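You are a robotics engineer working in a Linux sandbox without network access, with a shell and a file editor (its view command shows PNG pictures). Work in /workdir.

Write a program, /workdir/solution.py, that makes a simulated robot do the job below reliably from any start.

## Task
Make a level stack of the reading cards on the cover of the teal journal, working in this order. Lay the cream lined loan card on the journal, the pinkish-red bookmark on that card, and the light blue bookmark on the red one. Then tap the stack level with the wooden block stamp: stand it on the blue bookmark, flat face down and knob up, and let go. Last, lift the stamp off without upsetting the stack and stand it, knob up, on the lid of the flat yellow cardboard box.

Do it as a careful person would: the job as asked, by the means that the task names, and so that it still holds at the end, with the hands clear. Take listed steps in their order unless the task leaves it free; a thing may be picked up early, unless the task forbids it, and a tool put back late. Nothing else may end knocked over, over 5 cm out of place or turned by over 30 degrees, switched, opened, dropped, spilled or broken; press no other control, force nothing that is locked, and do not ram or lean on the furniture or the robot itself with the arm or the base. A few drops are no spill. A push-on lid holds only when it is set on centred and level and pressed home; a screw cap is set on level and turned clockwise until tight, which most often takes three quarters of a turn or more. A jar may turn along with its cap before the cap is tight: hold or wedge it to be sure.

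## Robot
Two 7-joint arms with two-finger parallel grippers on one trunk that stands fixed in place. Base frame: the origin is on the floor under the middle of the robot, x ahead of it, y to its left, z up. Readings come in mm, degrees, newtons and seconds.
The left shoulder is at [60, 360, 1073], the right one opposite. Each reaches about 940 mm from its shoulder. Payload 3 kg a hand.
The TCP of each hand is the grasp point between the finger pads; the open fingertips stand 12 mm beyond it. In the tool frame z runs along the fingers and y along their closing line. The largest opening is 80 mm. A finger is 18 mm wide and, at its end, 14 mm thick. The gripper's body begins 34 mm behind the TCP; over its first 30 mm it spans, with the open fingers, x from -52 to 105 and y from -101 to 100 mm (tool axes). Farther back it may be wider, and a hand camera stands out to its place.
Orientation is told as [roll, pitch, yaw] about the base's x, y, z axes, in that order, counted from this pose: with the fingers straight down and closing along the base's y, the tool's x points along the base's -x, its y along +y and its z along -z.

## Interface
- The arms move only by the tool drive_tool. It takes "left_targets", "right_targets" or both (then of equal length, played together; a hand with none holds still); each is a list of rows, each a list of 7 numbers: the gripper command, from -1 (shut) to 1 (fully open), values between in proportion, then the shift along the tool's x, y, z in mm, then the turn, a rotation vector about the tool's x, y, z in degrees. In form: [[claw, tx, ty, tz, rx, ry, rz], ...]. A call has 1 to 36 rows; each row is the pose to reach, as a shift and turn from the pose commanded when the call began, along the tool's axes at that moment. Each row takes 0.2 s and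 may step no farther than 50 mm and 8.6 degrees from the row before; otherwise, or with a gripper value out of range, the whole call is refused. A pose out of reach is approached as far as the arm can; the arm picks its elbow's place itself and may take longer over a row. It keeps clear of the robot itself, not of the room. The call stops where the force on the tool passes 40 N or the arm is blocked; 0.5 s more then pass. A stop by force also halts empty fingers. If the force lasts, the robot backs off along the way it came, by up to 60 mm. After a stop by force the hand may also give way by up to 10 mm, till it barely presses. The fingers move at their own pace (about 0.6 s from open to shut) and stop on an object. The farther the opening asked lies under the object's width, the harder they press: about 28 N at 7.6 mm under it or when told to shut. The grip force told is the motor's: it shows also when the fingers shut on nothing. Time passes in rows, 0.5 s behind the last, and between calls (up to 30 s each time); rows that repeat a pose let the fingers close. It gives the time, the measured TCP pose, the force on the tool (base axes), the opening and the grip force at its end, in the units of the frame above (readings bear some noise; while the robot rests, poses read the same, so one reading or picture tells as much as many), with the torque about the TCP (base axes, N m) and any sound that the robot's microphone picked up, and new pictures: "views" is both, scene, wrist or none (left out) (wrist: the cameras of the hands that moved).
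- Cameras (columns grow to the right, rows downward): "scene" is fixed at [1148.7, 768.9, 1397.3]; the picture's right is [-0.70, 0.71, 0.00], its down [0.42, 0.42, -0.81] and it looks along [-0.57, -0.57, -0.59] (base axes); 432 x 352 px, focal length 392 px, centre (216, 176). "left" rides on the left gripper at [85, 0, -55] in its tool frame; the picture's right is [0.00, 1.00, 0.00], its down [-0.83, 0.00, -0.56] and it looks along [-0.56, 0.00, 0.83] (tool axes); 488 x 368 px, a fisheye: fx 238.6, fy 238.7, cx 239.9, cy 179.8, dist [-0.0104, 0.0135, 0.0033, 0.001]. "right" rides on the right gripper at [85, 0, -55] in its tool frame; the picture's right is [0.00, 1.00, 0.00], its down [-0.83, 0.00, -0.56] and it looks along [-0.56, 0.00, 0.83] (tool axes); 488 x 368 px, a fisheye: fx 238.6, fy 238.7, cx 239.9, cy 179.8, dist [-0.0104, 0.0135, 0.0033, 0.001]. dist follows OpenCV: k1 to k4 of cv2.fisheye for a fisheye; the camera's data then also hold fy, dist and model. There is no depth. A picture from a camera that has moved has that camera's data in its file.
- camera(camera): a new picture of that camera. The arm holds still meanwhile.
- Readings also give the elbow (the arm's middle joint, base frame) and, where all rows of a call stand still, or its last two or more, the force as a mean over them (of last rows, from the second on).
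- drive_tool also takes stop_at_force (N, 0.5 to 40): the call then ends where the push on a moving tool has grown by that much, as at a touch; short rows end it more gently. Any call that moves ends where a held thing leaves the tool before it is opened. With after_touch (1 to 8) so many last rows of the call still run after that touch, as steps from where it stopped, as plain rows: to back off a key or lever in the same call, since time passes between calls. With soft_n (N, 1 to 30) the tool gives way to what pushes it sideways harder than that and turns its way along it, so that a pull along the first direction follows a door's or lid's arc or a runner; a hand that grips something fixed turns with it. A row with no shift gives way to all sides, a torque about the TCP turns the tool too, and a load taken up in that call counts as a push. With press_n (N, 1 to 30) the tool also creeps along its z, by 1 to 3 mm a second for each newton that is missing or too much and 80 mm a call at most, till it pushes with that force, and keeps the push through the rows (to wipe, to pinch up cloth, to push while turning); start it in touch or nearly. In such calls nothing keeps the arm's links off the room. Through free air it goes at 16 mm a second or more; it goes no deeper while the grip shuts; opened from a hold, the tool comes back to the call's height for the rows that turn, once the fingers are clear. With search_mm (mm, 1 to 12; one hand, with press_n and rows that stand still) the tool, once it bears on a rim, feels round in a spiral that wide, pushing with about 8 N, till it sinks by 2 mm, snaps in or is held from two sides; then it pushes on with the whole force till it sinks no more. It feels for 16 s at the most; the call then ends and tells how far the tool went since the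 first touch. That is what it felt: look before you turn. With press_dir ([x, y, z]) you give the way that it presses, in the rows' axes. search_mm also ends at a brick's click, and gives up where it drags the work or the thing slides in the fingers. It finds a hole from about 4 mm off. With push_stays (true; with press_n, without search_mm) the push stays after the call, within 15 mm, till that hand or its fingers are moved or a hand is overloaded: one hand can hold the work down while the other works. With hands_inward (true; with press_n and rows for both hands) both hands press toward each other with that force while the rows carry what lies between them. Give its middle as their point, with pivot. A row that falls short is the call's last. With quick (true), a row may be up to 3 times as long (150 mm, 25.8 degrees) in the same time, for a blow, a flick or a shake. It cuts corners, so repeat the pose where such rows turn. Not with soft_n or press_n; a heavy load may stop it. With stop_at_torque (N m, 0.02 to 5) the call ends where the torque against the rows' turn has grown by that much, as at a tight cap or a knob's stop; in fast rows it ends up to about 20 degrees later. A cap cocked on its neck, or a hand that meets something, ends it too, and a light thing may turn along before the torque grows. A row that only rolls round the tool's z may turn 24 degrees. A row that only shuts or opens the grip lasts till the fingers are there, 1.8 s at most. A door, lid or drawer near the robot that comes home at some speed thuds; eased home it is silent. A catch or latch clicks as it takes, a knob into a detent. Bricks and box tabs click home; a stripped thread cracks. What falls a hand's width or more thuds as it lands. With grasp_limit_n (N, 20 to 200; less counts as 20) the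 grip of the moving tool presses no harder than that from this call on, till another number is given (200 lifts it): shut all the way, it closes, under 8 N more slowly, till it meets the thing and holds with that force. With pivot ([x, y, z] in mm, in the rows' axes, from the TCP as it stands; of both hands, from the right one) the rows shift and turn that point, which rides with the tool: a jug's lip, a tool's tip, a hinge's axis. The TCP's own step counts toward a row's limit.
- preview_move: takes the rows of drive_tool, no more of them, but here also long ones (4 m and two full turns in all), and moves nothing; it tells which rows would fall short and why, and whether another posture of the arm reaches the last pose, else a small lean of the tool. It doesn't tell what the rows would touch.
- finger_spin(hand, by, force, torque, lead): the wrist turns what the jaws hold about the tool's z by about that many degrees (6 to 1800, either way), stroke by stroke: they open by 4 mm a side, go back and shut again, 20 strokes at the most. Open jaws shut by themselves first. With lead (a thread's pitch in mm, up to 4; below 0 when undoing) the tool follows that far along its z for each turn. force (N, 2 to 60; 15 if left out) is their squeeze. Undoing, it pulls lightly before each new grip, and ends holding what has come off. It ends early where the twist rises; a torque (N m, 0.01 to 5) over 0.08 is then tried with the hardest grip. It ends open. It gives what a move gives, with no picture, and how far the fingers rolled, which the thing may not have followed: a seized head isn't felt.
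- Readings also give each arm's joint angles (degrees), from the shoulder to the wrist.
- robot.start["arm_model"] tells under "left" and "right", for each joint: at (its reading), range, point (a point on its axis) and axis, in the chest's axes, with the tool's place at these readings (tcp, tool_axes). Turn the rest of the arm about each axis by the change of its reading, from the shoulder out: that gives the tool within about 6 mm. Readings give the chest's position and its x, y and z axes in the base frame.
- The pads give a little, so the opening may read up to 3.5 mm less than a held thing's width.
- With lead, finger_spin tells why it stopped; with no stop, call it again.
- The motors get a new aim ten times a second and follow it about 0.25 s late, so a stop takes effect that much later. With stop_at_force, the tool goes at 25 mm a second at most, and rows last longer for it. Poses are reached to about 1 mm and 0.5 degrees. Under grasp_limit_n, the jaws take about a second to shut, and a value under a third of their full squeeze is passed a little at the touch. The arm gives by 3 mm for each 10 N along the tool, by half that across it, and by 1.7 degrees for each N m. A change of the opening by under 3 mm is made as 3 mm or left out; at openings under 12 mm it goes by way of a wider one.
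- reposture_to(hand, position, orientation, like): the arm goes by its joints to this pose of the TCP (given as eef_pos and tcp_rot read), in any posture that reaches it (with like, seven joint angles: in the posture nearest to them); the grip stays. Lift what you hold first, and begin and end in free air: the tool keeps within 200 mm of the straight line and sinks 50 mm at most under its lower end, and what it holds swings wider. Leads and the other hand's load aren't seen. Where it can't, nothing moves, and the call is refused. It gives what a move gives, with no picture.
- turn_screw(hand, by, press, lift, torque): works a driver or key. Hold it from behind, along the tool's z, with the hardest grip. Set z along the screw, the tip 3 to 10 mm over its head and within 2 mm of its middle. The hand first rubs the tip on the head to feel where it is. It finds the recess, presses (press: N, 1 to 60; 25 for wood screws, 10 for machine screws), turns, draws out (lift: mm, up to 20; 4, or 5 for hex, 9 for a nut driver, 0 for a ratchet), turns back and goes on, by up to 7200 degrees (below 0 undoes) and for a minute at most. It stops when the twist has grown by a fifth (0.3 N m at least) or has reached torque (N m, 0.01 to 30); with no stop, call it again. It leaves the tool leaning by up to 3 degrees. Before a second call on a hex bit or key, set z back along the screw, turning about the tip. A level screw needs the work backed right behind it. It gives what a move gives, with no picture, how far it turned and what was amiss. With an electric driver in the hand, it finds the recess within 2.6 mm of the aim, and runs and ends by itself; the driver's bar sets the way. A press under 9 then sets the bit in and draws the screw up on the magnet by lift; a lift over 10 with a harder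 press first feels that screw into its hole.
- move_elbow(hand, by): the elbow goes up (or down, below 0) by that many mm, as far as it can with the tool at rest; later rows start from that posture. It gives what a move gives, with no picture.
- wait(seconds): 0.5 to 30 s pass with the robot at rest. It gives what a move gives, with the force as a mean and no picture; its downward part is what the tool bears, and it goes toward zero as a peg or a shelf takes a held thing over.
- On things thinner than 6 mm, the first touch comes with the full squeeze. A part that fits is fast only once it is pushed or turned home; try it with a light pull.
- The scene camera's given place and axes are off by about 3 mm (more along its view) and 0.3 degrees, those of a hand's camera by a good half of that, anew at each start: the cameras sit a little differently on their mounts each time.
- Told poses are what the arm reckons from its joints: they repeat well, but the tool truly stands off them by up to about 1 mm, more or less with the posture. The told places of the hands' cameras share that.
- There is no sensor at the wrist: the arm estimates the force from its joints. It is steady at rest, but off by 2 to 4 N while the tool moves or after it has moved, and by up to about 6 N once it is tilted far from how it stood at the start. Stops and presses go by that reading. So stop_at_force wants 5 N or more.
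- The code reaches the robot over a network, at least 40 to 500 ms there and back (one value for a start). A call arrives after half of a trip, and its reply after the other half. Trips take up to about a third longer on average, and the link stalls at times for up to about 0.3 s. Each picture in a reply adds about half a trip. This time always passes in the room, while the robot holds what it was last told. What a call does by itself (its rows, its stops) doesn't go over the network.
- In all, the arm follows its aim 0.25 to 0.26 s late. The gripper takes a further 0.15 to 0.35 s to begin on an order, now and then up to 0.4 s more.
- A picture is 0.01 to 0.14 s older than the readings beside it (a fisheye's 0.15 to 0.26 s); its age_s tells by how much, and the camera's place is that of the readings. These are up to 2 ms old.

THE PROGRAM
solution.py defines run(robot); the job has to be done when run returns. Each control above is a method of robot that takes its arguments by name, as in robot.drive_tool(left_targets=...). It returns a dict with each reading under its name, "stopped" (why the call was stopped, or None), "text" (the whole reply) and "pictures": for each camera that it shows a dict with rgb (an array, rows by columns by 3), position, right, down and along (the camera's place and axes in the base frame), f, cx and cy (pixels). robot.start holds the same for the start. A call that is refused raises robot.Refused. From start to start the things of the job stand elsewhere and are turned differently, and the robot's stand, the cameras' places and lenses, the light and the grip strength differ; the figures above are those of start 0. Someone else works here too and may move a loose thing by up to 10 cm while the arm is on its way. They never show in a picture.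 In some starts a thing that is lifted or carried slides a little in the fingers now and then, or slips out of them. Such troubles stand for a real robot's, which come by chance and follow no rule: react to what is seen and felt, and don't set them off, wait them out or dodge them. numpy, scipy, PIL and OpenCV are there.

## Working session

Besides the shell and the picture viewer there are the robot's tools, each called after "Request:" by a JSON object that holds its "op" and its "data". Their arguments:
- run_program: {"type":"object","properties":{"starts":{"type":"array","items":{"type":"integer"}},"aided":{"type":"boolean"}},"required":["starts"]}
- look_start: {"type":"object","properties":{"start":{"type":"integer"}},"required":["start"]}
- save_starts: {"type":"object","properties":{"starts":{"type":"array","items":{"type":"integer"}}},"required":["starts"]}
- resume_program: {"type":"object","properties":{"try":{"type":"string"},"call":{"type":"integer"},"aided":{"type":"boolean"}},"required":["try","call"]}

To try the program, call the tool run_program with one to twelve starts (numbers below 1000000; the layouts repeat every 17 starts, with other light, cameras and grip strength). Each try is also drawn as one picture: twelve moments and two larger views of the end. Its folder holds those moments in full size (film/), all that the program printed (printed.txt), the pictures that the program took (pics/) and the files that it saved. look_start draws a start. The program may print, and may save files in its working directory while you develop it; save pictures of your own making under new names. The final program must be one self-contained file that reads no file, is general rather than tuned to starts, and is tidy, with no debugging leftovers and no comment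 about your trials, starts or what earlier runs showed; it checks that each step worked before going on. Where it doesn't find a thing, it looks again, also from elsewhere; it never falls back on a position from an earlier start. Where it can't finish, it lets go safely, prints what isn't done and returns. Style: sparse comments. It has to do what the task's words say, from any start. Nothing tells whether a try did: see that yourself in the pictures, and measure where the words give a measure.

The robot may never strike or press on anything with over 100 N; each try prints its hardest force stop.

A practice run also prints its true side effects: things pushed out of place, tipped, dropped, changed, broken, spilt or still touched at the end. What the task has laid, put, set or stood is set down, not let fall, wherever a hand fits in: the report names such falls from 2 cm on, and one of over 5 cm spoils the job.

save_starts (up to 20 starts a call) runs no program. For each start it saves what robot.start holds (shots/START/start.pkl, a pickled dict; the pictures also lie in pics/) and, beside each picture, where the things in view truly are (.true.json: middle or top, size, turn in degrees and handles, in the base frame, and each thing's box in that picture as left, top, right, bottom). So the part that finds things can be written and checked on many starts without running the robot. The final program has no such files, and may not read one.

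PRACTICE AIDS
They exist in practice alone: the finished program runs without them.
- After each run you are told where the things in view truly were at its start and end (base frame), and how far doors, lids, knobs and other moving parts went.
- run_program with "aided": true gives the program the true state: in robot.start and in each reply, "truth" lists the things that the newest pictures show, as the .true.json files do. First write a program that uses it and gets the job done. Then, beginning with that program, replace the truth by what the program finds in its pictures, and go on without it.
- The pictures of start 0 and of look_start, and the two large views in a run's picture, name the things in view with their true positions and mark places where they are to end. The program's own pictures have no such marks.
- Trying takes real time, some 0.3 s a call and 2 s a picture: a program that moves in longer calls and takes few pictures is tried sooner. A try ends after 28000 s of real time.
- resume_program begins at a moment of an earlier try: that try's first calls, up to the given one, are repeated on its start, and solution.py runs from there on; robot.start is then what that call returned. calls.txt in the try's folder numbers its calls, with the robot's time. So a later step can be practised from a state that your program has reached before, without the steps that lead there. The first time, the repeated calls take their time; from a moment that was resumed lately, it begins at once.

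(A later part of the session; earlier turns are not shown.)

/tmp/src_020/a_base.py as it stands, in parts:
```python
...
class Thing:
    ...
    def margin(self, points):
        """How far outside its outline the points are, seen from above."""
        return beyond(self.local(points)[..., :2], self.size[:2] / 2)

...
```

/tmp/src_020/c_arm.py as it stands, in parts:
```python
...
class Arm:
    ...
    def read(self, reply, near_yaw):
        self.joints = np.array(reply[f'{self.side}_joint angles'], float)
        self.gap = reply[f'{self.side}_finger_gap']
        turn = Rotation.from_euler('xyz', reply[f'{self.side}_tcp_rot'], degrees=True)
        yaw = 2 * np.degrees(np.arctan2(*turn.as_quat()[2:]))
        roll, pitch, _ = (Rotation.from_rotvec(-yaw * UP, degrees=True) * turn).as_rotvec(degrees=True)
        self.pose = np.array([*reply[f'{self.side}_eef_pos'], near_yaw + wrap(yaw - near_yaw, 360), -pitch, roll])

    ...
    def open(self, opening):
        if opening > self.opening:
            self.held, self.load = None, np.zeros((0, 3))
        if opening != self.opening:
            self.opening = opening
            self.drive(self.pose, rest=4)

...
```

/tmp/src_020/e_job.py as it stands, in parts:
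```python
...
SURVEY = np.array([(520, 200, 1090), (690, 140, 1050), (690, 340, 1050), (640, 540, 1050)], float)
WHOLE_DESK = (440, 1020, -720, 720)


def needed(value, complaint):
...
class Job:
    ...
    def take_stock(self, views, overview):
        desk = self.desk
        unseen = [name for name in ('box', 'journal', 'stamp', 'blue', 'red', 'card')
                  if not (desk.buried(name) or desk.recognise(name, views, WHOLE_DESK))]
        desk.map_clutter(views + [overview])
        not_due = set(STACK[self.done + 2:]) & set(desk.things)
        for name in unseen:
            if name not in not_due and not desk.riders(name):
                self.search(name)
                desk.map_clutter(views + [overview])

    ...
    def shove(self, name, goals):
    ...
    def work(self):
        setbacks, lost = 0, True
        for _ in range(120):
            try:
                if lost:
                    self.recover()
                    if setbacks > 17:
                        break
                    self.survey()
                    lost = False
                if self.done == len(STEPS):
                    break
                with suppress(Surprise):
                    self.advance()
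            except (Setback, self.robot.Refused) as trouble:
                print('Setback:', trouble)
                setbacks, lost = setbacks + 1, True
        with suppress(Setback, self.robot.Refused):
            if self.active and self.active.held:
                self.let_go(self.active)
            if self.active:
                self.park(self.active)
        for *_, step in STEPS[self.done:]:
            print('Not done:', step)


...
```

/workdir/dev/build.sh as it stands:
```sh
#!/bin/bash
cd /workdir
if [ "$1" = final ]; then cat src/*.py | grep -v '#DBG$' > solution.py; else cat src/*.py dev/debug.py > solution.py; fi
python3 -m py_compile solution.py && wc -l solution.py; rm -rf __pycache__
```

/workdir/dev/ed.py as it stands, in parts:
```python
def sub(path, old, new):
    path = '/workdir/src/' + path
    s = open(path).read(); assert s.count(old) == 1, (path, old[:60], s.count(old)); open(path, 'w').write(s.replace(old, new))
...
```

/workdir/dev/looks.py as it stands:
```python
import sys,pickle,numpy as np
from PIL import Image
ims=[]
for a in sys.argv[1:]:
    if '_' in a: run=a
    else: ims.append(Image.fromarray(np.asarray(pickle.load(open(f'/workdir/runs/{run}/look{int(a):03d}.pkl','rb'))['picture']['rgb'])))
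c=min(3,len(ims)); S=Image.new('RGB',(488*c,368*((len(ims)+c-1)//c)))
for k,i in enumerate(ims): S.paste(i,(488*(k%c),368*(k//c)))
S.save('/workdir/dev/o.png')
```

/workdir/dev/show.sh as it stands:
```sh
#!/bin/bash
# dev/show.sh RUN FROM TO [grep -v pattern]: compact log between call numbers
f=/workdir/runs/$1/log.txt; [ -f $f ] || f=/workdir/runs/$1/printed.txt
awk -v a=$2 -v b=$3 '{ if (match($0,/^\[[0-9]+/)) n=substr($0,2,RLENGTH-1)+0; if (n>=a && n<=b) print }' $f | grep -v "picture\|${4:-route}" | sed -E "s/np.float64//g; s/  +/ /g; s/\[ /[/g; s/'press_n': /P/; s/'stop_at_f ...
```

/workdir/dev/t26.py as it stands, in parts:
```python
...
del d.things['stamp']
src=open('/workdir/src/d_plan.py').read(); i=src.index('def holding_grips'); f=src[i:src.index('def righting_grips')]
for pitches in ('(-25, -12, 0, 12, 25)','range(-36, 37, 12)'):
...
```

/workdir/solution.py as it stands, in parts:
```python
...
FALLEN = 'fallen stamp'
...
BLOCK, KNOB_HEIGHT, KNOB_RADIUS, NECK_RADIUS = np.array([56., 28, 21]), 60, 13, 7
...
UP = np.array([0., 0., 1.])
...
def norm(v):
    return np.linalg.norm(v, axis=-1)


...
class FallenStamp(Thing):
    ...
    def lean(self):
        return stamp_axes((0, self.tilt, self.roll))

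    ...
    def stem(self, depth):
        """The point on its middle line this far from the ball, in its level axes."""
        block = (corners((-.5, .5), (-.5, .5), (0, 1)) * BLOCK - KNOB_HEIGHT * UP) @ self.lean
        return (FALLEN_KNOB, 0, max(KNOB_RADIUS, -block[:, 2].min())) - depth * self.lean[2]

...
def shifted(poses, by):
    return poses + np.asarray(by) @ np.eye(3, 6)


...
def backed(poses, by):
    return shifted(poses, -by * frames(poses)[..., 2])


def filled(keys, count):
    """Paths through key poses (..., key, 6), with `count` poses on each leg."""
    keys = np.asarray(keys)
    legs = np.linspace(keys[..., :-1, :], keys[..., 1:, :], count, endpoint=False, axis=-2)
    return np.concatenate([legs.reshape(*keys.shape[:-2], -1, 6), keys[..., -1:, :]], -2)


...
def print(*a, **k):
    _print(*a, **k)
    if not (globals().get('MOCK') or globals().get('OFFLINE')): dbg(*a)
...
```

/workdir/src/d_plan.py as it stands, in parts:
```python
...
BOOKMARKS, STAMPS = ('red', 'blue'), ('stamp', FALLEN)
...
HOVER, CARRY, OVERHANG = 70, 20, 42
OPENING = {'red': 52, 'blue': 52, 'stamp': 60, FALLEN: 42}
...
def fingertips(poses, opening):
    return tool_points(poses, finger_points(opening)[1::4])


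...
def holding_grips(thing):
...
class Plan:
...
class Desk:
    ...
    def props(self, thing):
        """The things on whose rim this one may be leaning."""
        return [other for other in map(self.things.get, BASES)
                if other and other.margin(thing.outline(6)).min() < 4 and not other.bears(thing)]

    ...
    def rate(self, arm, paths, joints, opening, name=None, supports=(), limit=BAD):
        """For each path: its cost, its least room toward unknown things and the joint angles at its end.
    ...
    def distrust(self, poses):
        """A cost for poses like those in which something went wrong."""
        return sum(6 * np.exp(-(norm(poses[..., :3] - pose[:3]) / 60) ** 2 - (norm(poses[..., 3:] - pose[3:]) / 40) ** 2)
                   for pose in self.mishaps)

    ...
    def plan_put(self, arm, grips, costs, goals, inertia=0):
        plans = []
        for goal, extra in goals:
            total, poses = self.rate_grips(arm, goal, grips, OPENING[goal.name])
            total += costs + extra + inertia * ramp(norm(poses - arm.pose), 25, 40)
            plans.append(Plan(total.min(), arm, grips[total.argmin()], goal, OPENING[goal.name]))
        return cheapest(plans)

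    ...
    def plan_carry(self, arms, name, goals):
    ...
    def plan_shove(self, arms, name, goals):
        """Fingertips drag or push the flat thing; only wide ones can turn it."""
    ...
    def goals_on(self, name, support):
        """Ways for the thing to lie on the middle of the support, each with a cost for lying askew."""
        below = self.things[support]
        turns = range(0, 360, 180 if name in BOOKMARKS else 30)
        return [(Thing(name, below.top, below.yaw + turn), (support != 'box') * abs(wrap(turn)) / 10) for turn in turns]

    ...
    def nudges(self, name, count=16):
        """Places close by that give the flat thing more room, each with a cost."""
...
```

```bash
cd /workdir && dev/show.sh 019_start11 322 350 | grep "stamp" | cut -c1-150; dev/show.sh 021_start90 147 147 | grep stamp; OMP_NUM_THREADS=1 python3 dev/looks.py 019_start11 329 344 346
```

```text
[327] stamp 0.32 [628.8 59.7 820.1 0 0 4 ]
[327] fallen stamp 0.55 [627.3 76.7 817.1 90 9 94 ]
[327] plan stamp right 4.1 [0 0 60 255 30 0] 60 [648 249 784] 194
[329] stamp 0.51 [627.3 60.2 820.1 0 0 2 ]
[329] fallen stamp 0.53 [630.3 74.2 811.6 80 29 126 ]
[329] plan stamp right 3.7 [0 0 60 255 30 0] 60 [648 249 784] 194
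[331] stamp 0.53 [627.3 59.7 820.1 0 0 2 ]
[331] fallen stamp 0.55 [630.3 71.7 812.6 78 26 128 ]
[344] stamp 0.5 [652 249.6 844.4 0 0 20 ]
[344] fallen stamp 0.61 [652 250.6 841.9 271 3 108 ]
[344] plan stamp right 5.4 [0 0 60 240 30 0] 60 [706 -253 782] 172
[346] stamp 0.47 [651.8 250.4 844.4 0 0 19 ]
[346] fallen stamp 0.5 [641.3 304.4 791.1 276 75 2 ]
[147] stamp 0.54 [723.6 -481 842.2 0 0 68 ]
[147] fallen stamp 0.63 [727.6 -482 839.7 158 8 91 ]
```

View /workdir/dev/o.png

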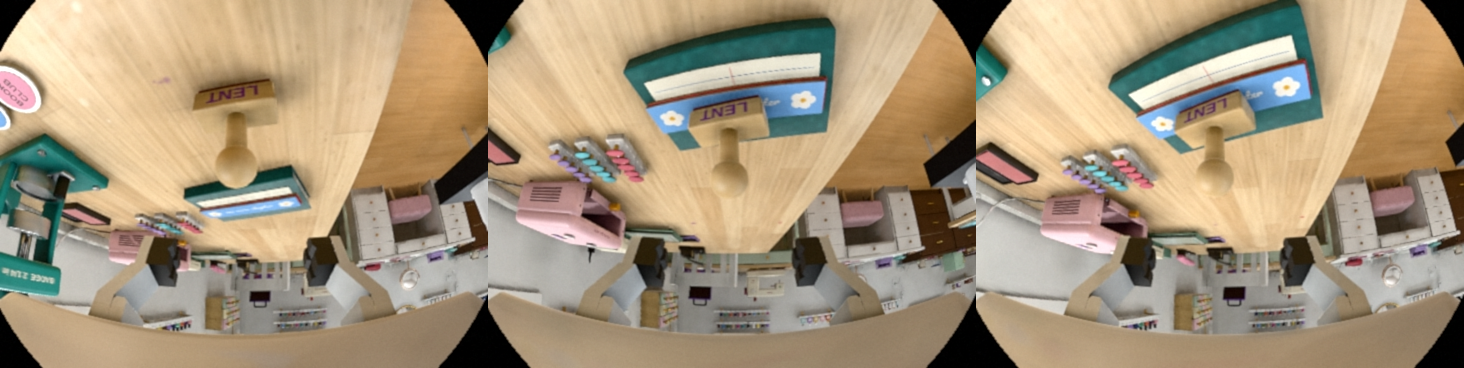

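```bash
cd /workdir && dev/build.sh && sed -n '/__main__/,$p' dev/mock.py | head -40; (for a in "-s 11 -j 11" "-s 12" "-j 13" "-s 14 -j 14"; do echo "== $a"; export OMP_NUM_THREADS=1 OPENBLAS_NUM_THREADS=1; python3 dev/mock.py 0 1 2 3 4 5 6 7 8 $a > /tmp/a.txt 2>&1 & python3 dev/mock.py 9 10 11 12 13 14 15 16 $a > /tmp/b.txt 2>&1; wait; cat /tmp/a.txt /tmp/b.txt; done) > /tmp/stress.txt 2>&1; echo finished
```

```text
1729 solution.py
if __name__ == '__main__':
    args = sys.argv[1:]; jitter = None
    if '-j' in args: i = args.index('-j'); jitter = int(args[i + 1]); del args[i:i + 2]
    SLIP = 0
    if '-s' in args: i = args.index('-s'); SLIP = .015; rng = np.random.default_rng(int(args[i + 1])); del args[i:i + 2]
    os.makedirs('/workdir/dev/mock', exist_ok=True)
    for n in [int(a) for a in args if a.isdigit()]:
        building = True; robot = Mock(n, jitter); building = False
        out, t0 = io.StringIO(), time.time(); _state.update(n=0, clock=0)
        with contextlib.redirect_stdout(out):
            try: run(robot)
            except Exception: print('CRASH', traceback.format_exc())
        text = out.getvalue(); open(f'/workdir/dev/mock/{n}.txt', 'w').write(text)
        plans = []
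        for l in text.splitlines():
            w = l.replace('fallen stamp', 'fallen').split()
            if len(w) > 5 and w[2] == 'plan' and (not plans or plans[-1][:2] != w[3:5] or moved): plans.append(w[3:6]); moved = False
            if 'stop_at_force' in l: moved = True
        print(n, f'calls {_state["n"]} pics {robot.pics} sim {robot.clock:.0f}s cpu {time.time() - t0:.0f}s margin {robot.worst:.0f} |', ' '.join(f'{p[0][:2]}{p[1][0].upper()}{float(p[2]):.0f}' for p in plans),
              '|', [l.split('] ', 1)[1][:40] for l in text.splitlines() if '] lay' in l][-1:], *[l for l in text.splitlines() if l.startswith(('Setback', 'Not done')) and 'slipped' not in l][:3])
        if 'CRASH' in text: print(text[text.index('CRASH'):][-900:])
Still running in the background as job /tmp/bash_jobs.1000/151150a235f2 (pid 10803).
```

```bash
cd /workdir && grep -c calls /tmp/stress.txt; grep -v "calls" /tmp/stress.txt | grep -v "\] edge" | cut -c1-200 | head -40; grep "==\|Setback\|Not done" /tmp/stress.txt | sed -E 's/\|.*\] *(Setback|Not done)/| \1/' | cut -c1-260
```

```text
68
== -s 11 -j 11
== -s 12
~~~~~~~~~~~~~~^^
  File "/workdir/src/e_job.py", line 464, in work
    self.advance()
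    ~~~~~~~~~~~~^^
  File "/workdir/src/e_job.py", line 410, in advance
    self.make_move(*STEPS[self.done][:2])
    ~~~~~~~~~~~~~~^^^^^^^^^^^^^^^^^^^^^^^
  File "/workdir/src/e_job.py", line 420, in make_move
    self.shove(thing.name, desk.nudges(thing.name))
    ~~~~~~~~~~^^^^^^^^^^^^^^^^^^^^^^^^^^^^^^^^^^^^^
  File "/workdir/src/e_job.py", line 192, in shove
    if not (arm.drive(arm.pose, rest=2, press_n=force)
            ~~~~~~~~~^^^^^^^^^^^^^^^^^^^^^^^^^^^^^^^^^
  File "/workdir/src/c_arm.py", line 145, in drive
    reply = self.robot.drive_tool(**{f'{self.side}_targets': rows.tolist()}, **options)
  File "/workdir/dev/mock.py", line 83, in drive_tool
    t = max(under, key=lambda t: t.at[2]); turn = (a.pose[3] - p0[3]) * (.85 if a.gap > 70 else 0)
ValueError: max() iterable argument is empty


~~~~~~~~~~~~~~^^
  File "/workdir/src/e_job.py", line 464, in work
    self.advance()
    ~~~~~~~~~~~~^^
  File "/workdir/src/e_job.py", line 410, in advance
    self.make_move(*STEPS[self.done][:2])
    ~~~~~~~~~~~~~~^^^^^^^^^^^^^^^^^^^^^^^
  File "/workdir/src/e_job.py", line 420, in make_move
    self.shove(thing.name, desk.nudges(thing.name))
    ~~~~~~~~~~^^^^^^^^^^^^^^^^^^^^^^^^^^^^^^^^^^^^^
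  File "/workdir/src/e_job.py", line 192, in shove
    if not (arm.drive(arm.pose, rest=2, press_n=force)
            ~~~~~~~~~^^^^^^^^^^^^^^^^^^^^^^^^^^^^^^^^^
  File "/workdir/src/c_arm.py", line 145, in drive
    reply = self.robot.drive_tool(**{f'{self.side}_targets': rows.tolist()}, **options)
  File "/workdir/dev/mock.py", line 83, in drive_tool
    t = max(under, key=lambda t: t.at[2]); turn = (a.pose[3] - p0[3]) * (.85 if a.gap > 70 else 0)
ValueError: max() iterable argument is empty
== -s 11 -j 11
== -s 12
2 calls 447 pics 116 sim 751s cpu 48s margin 6 | Setback: the fingers missed the red
== -j 13
1 calls 190 pics 44 sim 336s cpu 17s margin 16 | Setback: the right arm has no way to go
6 calls 191 pics 44 sim 333s cpu 17s margin 10 | Setback: the left arm has no way to go
== -s 14 -j 14
```

```bash
cd /workdir && sed -n 76,90p dev/mock.py | cut -c1-220; grep -B1 -A0 "~~~~~~~~~~~~~~^^$" /tmp/stress.txt | grep calls | cut -c1-100
```

```text
                else: depth = max((s.floor(p, []) - p[2]) for p in tool_points(a.pose, finger_points(a.gap)) if (p - s.edge[0]) @ unit(s.edge[1]) > 0 or p[2] > 780) if abs(a.pose[5]) < 40 else -1
                if depth > 0:
                    a.pose = raised(a.pose, depth); stopped = 'touch'
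                    if s.held: t.at = t.at + depth * UP
                    break
        if press_n:
            under = [t for t in s.things.values() if t.size[2] < 5 and t.margin(tool_points(p0, np.array([[0, 0, 12.]]))[0]) < 0]
            t = max(under, key=lambda t: t.at[2]); turn = (a.pose[3] - p0[3]) * (.85 if a.gap > 70 else 0)
            c0, c1 = (tool_points(p, np.array([[0, 0, 12.]]))[0] for p in (p0, a.pose))
            t.at = (c1 + Rotation.from_rotvec(turn * UP, degrees=True).apply(t.at - c0)) * (1, 1, 0) + t.at[2] * UP; t.yaw += turn
        want = (rows[-1, 0] + 1) * 40; s.clock += .7
        if s.held and s.held[0] is a:
            if want > 5:
                t = s.things[s.held[1]]
                if t.name == 'card': t.at = t.at - 6 * unit(a.pose[3] - np.sign(-a.pose[5]) * 90)
0 calls 164 pics 45 sim 257s cpu 23s margin 13 | caL1 caL1 reL2 blL9 blL12 blL34 | ['lay [0.] [675. 
8 calls 161 pics 43 sim 282s cpu 27s margin 18 | caL1 caL1 caL4 reL2 reL5 | ['lay [0.2] [662. 180. 7
3 calls 110 pics 30 sim 180s cpu 24s margin 19 | caL1 caL1 reL2 reR6 | ['lay [0.] [719.  -2. 777.] 4
4 calls 134 pics 33 sim 240s cpu 25s margin 21 | caL1 caL0 reL10 blL9 blL6 | ['lay [0.6] [596. 182. 
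```

```bash
cd /workdir && python3 - <<'E'
s=open('dev/mock.py').read()
s=s.replace("""            t = max(under, key=lambda t: t.at[2]); turn""","""            under = under or [min((s.things[n] for n in BOOKMARKS), key=lambda t: t.margin(fingertips(p0, a.gap)).min())]
            t = max(under, key=lambda t: t.at[2]); turn""")
open('dev/mock.py','w').write(s)
E
grep "Error" /tmp/stress.txt | sort | uniq -c; export OMP_NUM_THREADS=1; (python3 dev/mock.py 0 8 -s 12 > /tmp/a.txt 2>&1 & python3 dev/mock.py 0 1 2 3 4 -s 14 -j 14 > /tmp/b.txt 2>&1; wait); cat /tmp/a.txt /tmp/b.txt | grep -v "\] edge" | cut -c1-220
```

```text
      5 ValueError: max() iterable argument is empty
0 calls 238 pics 57 sim 403s cpu 30s margin 13 | caL1 caL1 reL2 blL9 blL12 blL34 blL4 stL18 stL6 | ['lay [0.] [675. 190. 777.] -47']
8 calls 508 pics 127 sim 889s cpu 72s margin 17 | caL1 caL1 reL2 blL7 blL24 blL34 blL14 stL3 stR9 faR15 faR3 UPR0 stR2 faR14 faL8 UPR0 stR7 faR7 UPR0 faR12 faR2 UPR0 faR11 faR3 UPR0 stR2 | ['lay [0.2] [661. 180. 777.] 4'
0 calls 361 pics 89 sim 633s cpu 54s margin 15 | caL1 caL1 caL10 caL1 caL1 reL3 blL8 blL7 blL6 stL3 stR12 faL15 faL4 UPR0 stR9 | ['lay [0.] [645. 284. 777.] -97']
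1 calls 276 pics 64 sim 472s cpu 38s margin 14 | caL5 caL1 caL0 reL2 reR21 reR2 blR2 stL16 faL17 faL3 UPR0 stL2 stR7 | ['lay [3.] [604.  72. 777.] -149']
2 calls 359 pics 91 sim 604s cpu 34s margin 14 | caL1 reL7 blR8 stR2 faL19 faL4 UPR0 faL13 faL2 UPR0 stL2 faL6 UPR0 stL3 stR8 faR4 UPR0 stR2 | ['lay [0.] [633.  88. 777.] 57']
3 calls 364 pics 90 sim 630s cpu 54s margin 9 | caL1 caL1 reL2 reR6 reR3 blR2 blR13 stL18 stR7 faR11 faR3 UPR0 faR12 faL8 UPR0 stR6 | ['lay [0.] [719.  -2. 777.] 48']
4 calls 347 pics 82 sim 629s cpu 40s margin 15 | caL1 caL0 reL10 blL9 stL3 faL17 faL3 UPR0 stL2 stR8 faR13 faL8 UPR0 stR6 faR5 UPR0 stR2 | ['lay [0.6] [597. 183. 777.] -7']
```

```bash
cd /workdir && dev/build.sh final && awk 'length>120 {print FILENAME":"FNR": "$0}' solution.py; python3 -m pyflakes solution.py 2>&1 | head; grep -n "#" solution.py | grep -v -- "-----" | cut -c1-150; python3 - <<'E'
import ast,re
s=open('/workdir/solution.py').read(); t=ast.parse(s)
names={n.name for n in ast.walk(t) if isinstance(n,(ast.FunctionDef,ast.ClassDef))}|{n.id for n in ast.walk(t) if isinstance(n,ast.Name) and isinstance(n.ctx,ast.Store)}|{a.asname or a.name for n in ast.walk(t) if isinstance(n,(ast.Import,ast.ImportFrom)) for a in n.names}|{a.arg for a in ast.walk(t) if isinstance(a,ast.arg)}
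print('used once:',[n for n in names if len(re.findall(r'\b'+n+r'\b',s))<2])
for f in ast.walk(t):
    if isinstance(f,ast.FunctionDef):
        st={n.id for n in ast.walk(f) if isinstance(n,ast.Name) and isinstance(n.ctx,ast.Store)}|{a.arg for a in f.args.args}
        ld={n.id for n in ast.walk(f) if isinstance(n,ast.Name) and isinstance(n.ctx,ast.Load)}
        if st-ld-{'_','self'}: print(f.name,st-ld)
E
```

```text
1687 solution.py
solution.py:472:     edges = np.array([((BLOCK - UP) / 2 * (one + other + share * np.cross(one, other)) + (11 - KNOB_HEIGHT) * UP, one, other)
solution.py:814:     holds = [(thing.stem(0), (-35, 0, 35), (10, 6), 0), (thing.stem(24), (0,), (10, 6), 1), (thing.stem(49), (0,), (10, -7), 2)]
solution.py:1028:         return sum(6 * np.exp(-(norm(poses[..., :3] - pose[:3]) / 60) ** 2 - (norm(poses[..., 3:] - pose[3:]) / 40) ** 2)
solution.py:1048:         cost = self.rate(arm, filled([(arm.pose, pose, backed(pose, HOVER))], 4), arm.joints, OPENING[goal.name], goal.name)[0]
solution.py:1079:                 plans.append(Plan(costs.min() + self.distrust(paths[0, 6]), arm, grip, goals[costs.argmin()], OPENING[FALLEN]))
solution.py:1096:         return np.vstack([shifted(grips, (0, y, 0)) for y in offsets]), np.hstack([costs + (y / 7) ** 2 for y in offsets])
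solution.py:1143:             few = [i for sign in (-1, 1) for i in order[np.isfinite(costs[order]) & (joints[order, 4] * sign > 0)][:count]]
solution.py:1495:                     any(desk.plan_put(arm, *holding_grips(desk.things[name]), desk.goals_on(name, support)) for arm in self.arms)]
solution.py:1628:         if thing.name != 'stamp' and desk.props(thing) and desk.plan_shove(self.arms, thing.name, desk.nudges(thing.name)):
python3.13: No module named pyflakes
13:# Lengths are in mm and angles in degrees. Sizes: length, width, height.
18:FALLEN_KNOB = 23.5  # from the middle of a fallen stamp to its ball
21:BAD = 10  # the cost at which a move counts as impossible
785:# Spheres (x, y, z, radius) round the gripper's body, its camera and the wrist, in the tool's axes.
813:    # Where to hold a fallen stamp: ball, neck, block and the block's ends; how turned, how deep, at what cost.
957:                # A low view tells little about how far off it stands.
1089:            # Pressed near the rim that it leans on, it would tip up on edge.
1549:        # Turning takes the fingers wide apart, and so has to be done further in.
used once: []
```

```bash
cd /workdir && python3 - <<'E'
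import sys; sys.path.insert(0,'dev')
from ed import *
sub('b_vision.py',"""    edges = np.array([((BLOCK - UP) / 2 * (one + other + share * np.cross(one, other)) + (11 - KNOB_HEIGHT) * UP, one, other)
""","""    middle, half = (11 - KNOB_HEIGHT) * UP, (BLOCK - UP) / 2
    edges = np.array([(middle + half * (one + other + share * np.cross(one, other)), one, other)
""")
sub('d_plan.py',"""    holds = [(thing.stem(0), (-35, 0, 35), (10, 6), 0), (thing.stem(24), (0,), (10, 6), 1), (thing.stem(49), (0,), (10, -7), 2)]
    holds += [(thing.stem(49) + side * thing.lean[0], (90,), (6, -7), 3) for side in (-26, 26)]
""","""    holds = [(thing.stem(0), (-35, 0, 35), (10, 6), 0),
             (thing.stem(24), (0,), (10, 6), 1),
             (thing.stem(49), (0,), (10, -7), 2),
             *((thing.stem(49) + side * thing.lean[0], (90,), (6, -7), 3) for side in (-26, 26))]
""")
sub('d_plan.py',"""        return sum(6 * np.exp(-(norm(poses[..., :3] - pose[:3]) / 60) ** 2 - (norm(poses[..., 3:] - pose[3:]) / 40) ** 2)
                   for pose in self.mishaps)
""","""        return sum(6 * np.exp(-norm((poses - pose) / np.repeat((60, 40), 3)) ** 2) for pose in self.mishaps)
""")
sub('d_plan.py',"""        cost = self.rate(arm, filled([(arm.pose, pose, backed(pose, HOVER))], 4), arm.joints, OPENING[goal.name], goal.name)[0]
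""","""        path = filled([(arm.pose, pose, backed(pose, HOVER))], 4)
        cost = self.rate(arm, path, arm.joints, OPENING[goal.name], goal.name)[0]
""")
sub('d_plan.py',"""                plans.append(Plan(costs.min() + self.distrust(paths[0, 6]), arm, grip, goals[costs.argmin()], OPENING[FALLEN]))
""","""                costs += self.distrust(paths[0, 6])
                plans.append(Plan(costs.min(), arm, grip, goals[costs.argmin()], OPENING[FALLEN]))
""")
sub('d_plan.py',"""        return np.vstack([shifted(grips, (0, y, 0)) for y in offsets]), np.hstack([costs + (y / 7) ** 2 for y in offsets])
""","""        return (np.vstack([shifted(grips, (0, y, 0)) for y in offsets]),
                np.hstack([costs + (y / 7) ** 2 for y in offsets]))
""")
sub('d_plan.py',"""            few = [i for sign in (-1, 1) for i in order[np.isfinite(costs[order]) & (joints[order, 4] * sign > 0)][:count]]
""","""            order = order[np.isfinite(costs[order])]
            few = [i for sign in (-1, 1) for i in order[joints[order, 4] * sign > 0][:count]]
""")
sub('e_job.py',"""        desk = self.desk

        def possible():
            return [desk.plan_carry(self.arms, name, [(desk.things[name], 0)]) is not None,
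                    any(desk.plan_put(arm, *holding_grips(desk.things[name]), desk.goals_on(name, support)) for arm in self.arms)]
""","""        desk, thing = self.desk, self.desk.things[name]

        def possible():
            return [desk.plan_carry(self.arms, name, [(thing, 0)]) is not None,
                    any(desk.plan_put(arm, *holding_grips(thing), desk.goals_on(name, support)) for arm in self.arms)]
""")
sub('e_job.py',"""        if thing.name != 'stamp' and desk.props(thing) and desk.plan_shove(self.arms, thing.name, desk.nudges(thing.name)):
            self.shove(thing.name, desk.nudges(thing.name))
""","""        leaning = thing.name != 'stamp' and desk.props(thing)
        if leaning and desk.plan_shove(self.arms, thing.name, nudges := desk.nudges(thing.name)):
            self.shove(thing.name, nudges)
""")
sub('e_job.py',"WHOLE_DESK = (440, 1020, -720, 720)\n","WHOLE_DESK = (440, 1020, -720, 720)\nMAX_ROUNDS, MAX_SETBACKS = 120, 17\n")
sub('e_job.py',"range(120)","range(MAX_ROUNDS)")
sub('e_job.py',"setbacks > 17","setbacks > MAX_SETBACKS")
E
dev/build.sh && dev/all.sh -s 7 | sed -E 's/\|.*\] *(Setback|Not done|$)/| \1/' | cut -c1-160 | head -30; dev/build.sh final; awk 'length>120' solution.py; grep -c dbg solution.py; cp -r src /tmp/src_022
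```

```text
1737 solution.py
0 calls 281 pics 65 sim 476s cpu 29s margin 13 | 
1 calls 219 pics 48 sim 387s cpu 23s margin 16 | 
2 calls 280 pics 71 sim 454s cpu 27s margin 12 | 
3 calls 188 pics 42 sim 334s cpu 13s margin 19 | 
4 calls 229 pics 55 sim 393s cpu 18s margin 16 | 
5 calls 149 pics 30 sim 281s cpu 16s margin 3 | 
6 calls 227 pics 55 sim 397s cpu 19s margin 15 | 
7 calls 555 pics 148 sim 927s cpu 50s margin 9 | 
8 calls 317 pics 76 sim 560s cpu 33s margin 12 | 
9 calls 514 pics 128 sim 871s cpu 53s margin 10 | 
10 calls 566 pics 147 sim 935s cpu 52s margin 13 | 
11 calls 192 pics 45 sim 343s cpu 17s margin 15 | 
12 calls 195 pics 44 sim 342s cpu 18s margin 16 | 
13 calls 480 pics 123 sim 802s cpu 54s margin 6 | 
14 calls 259 pics 62 sim 423s cpu 21s margin 17 | 
15 calls 210 pics 45 sim 404s cpu 20s margin 6 | 
16 calls 454 pics 120 sim 724s cpu 42s margin 12 | 
1695 solution.py
0
```

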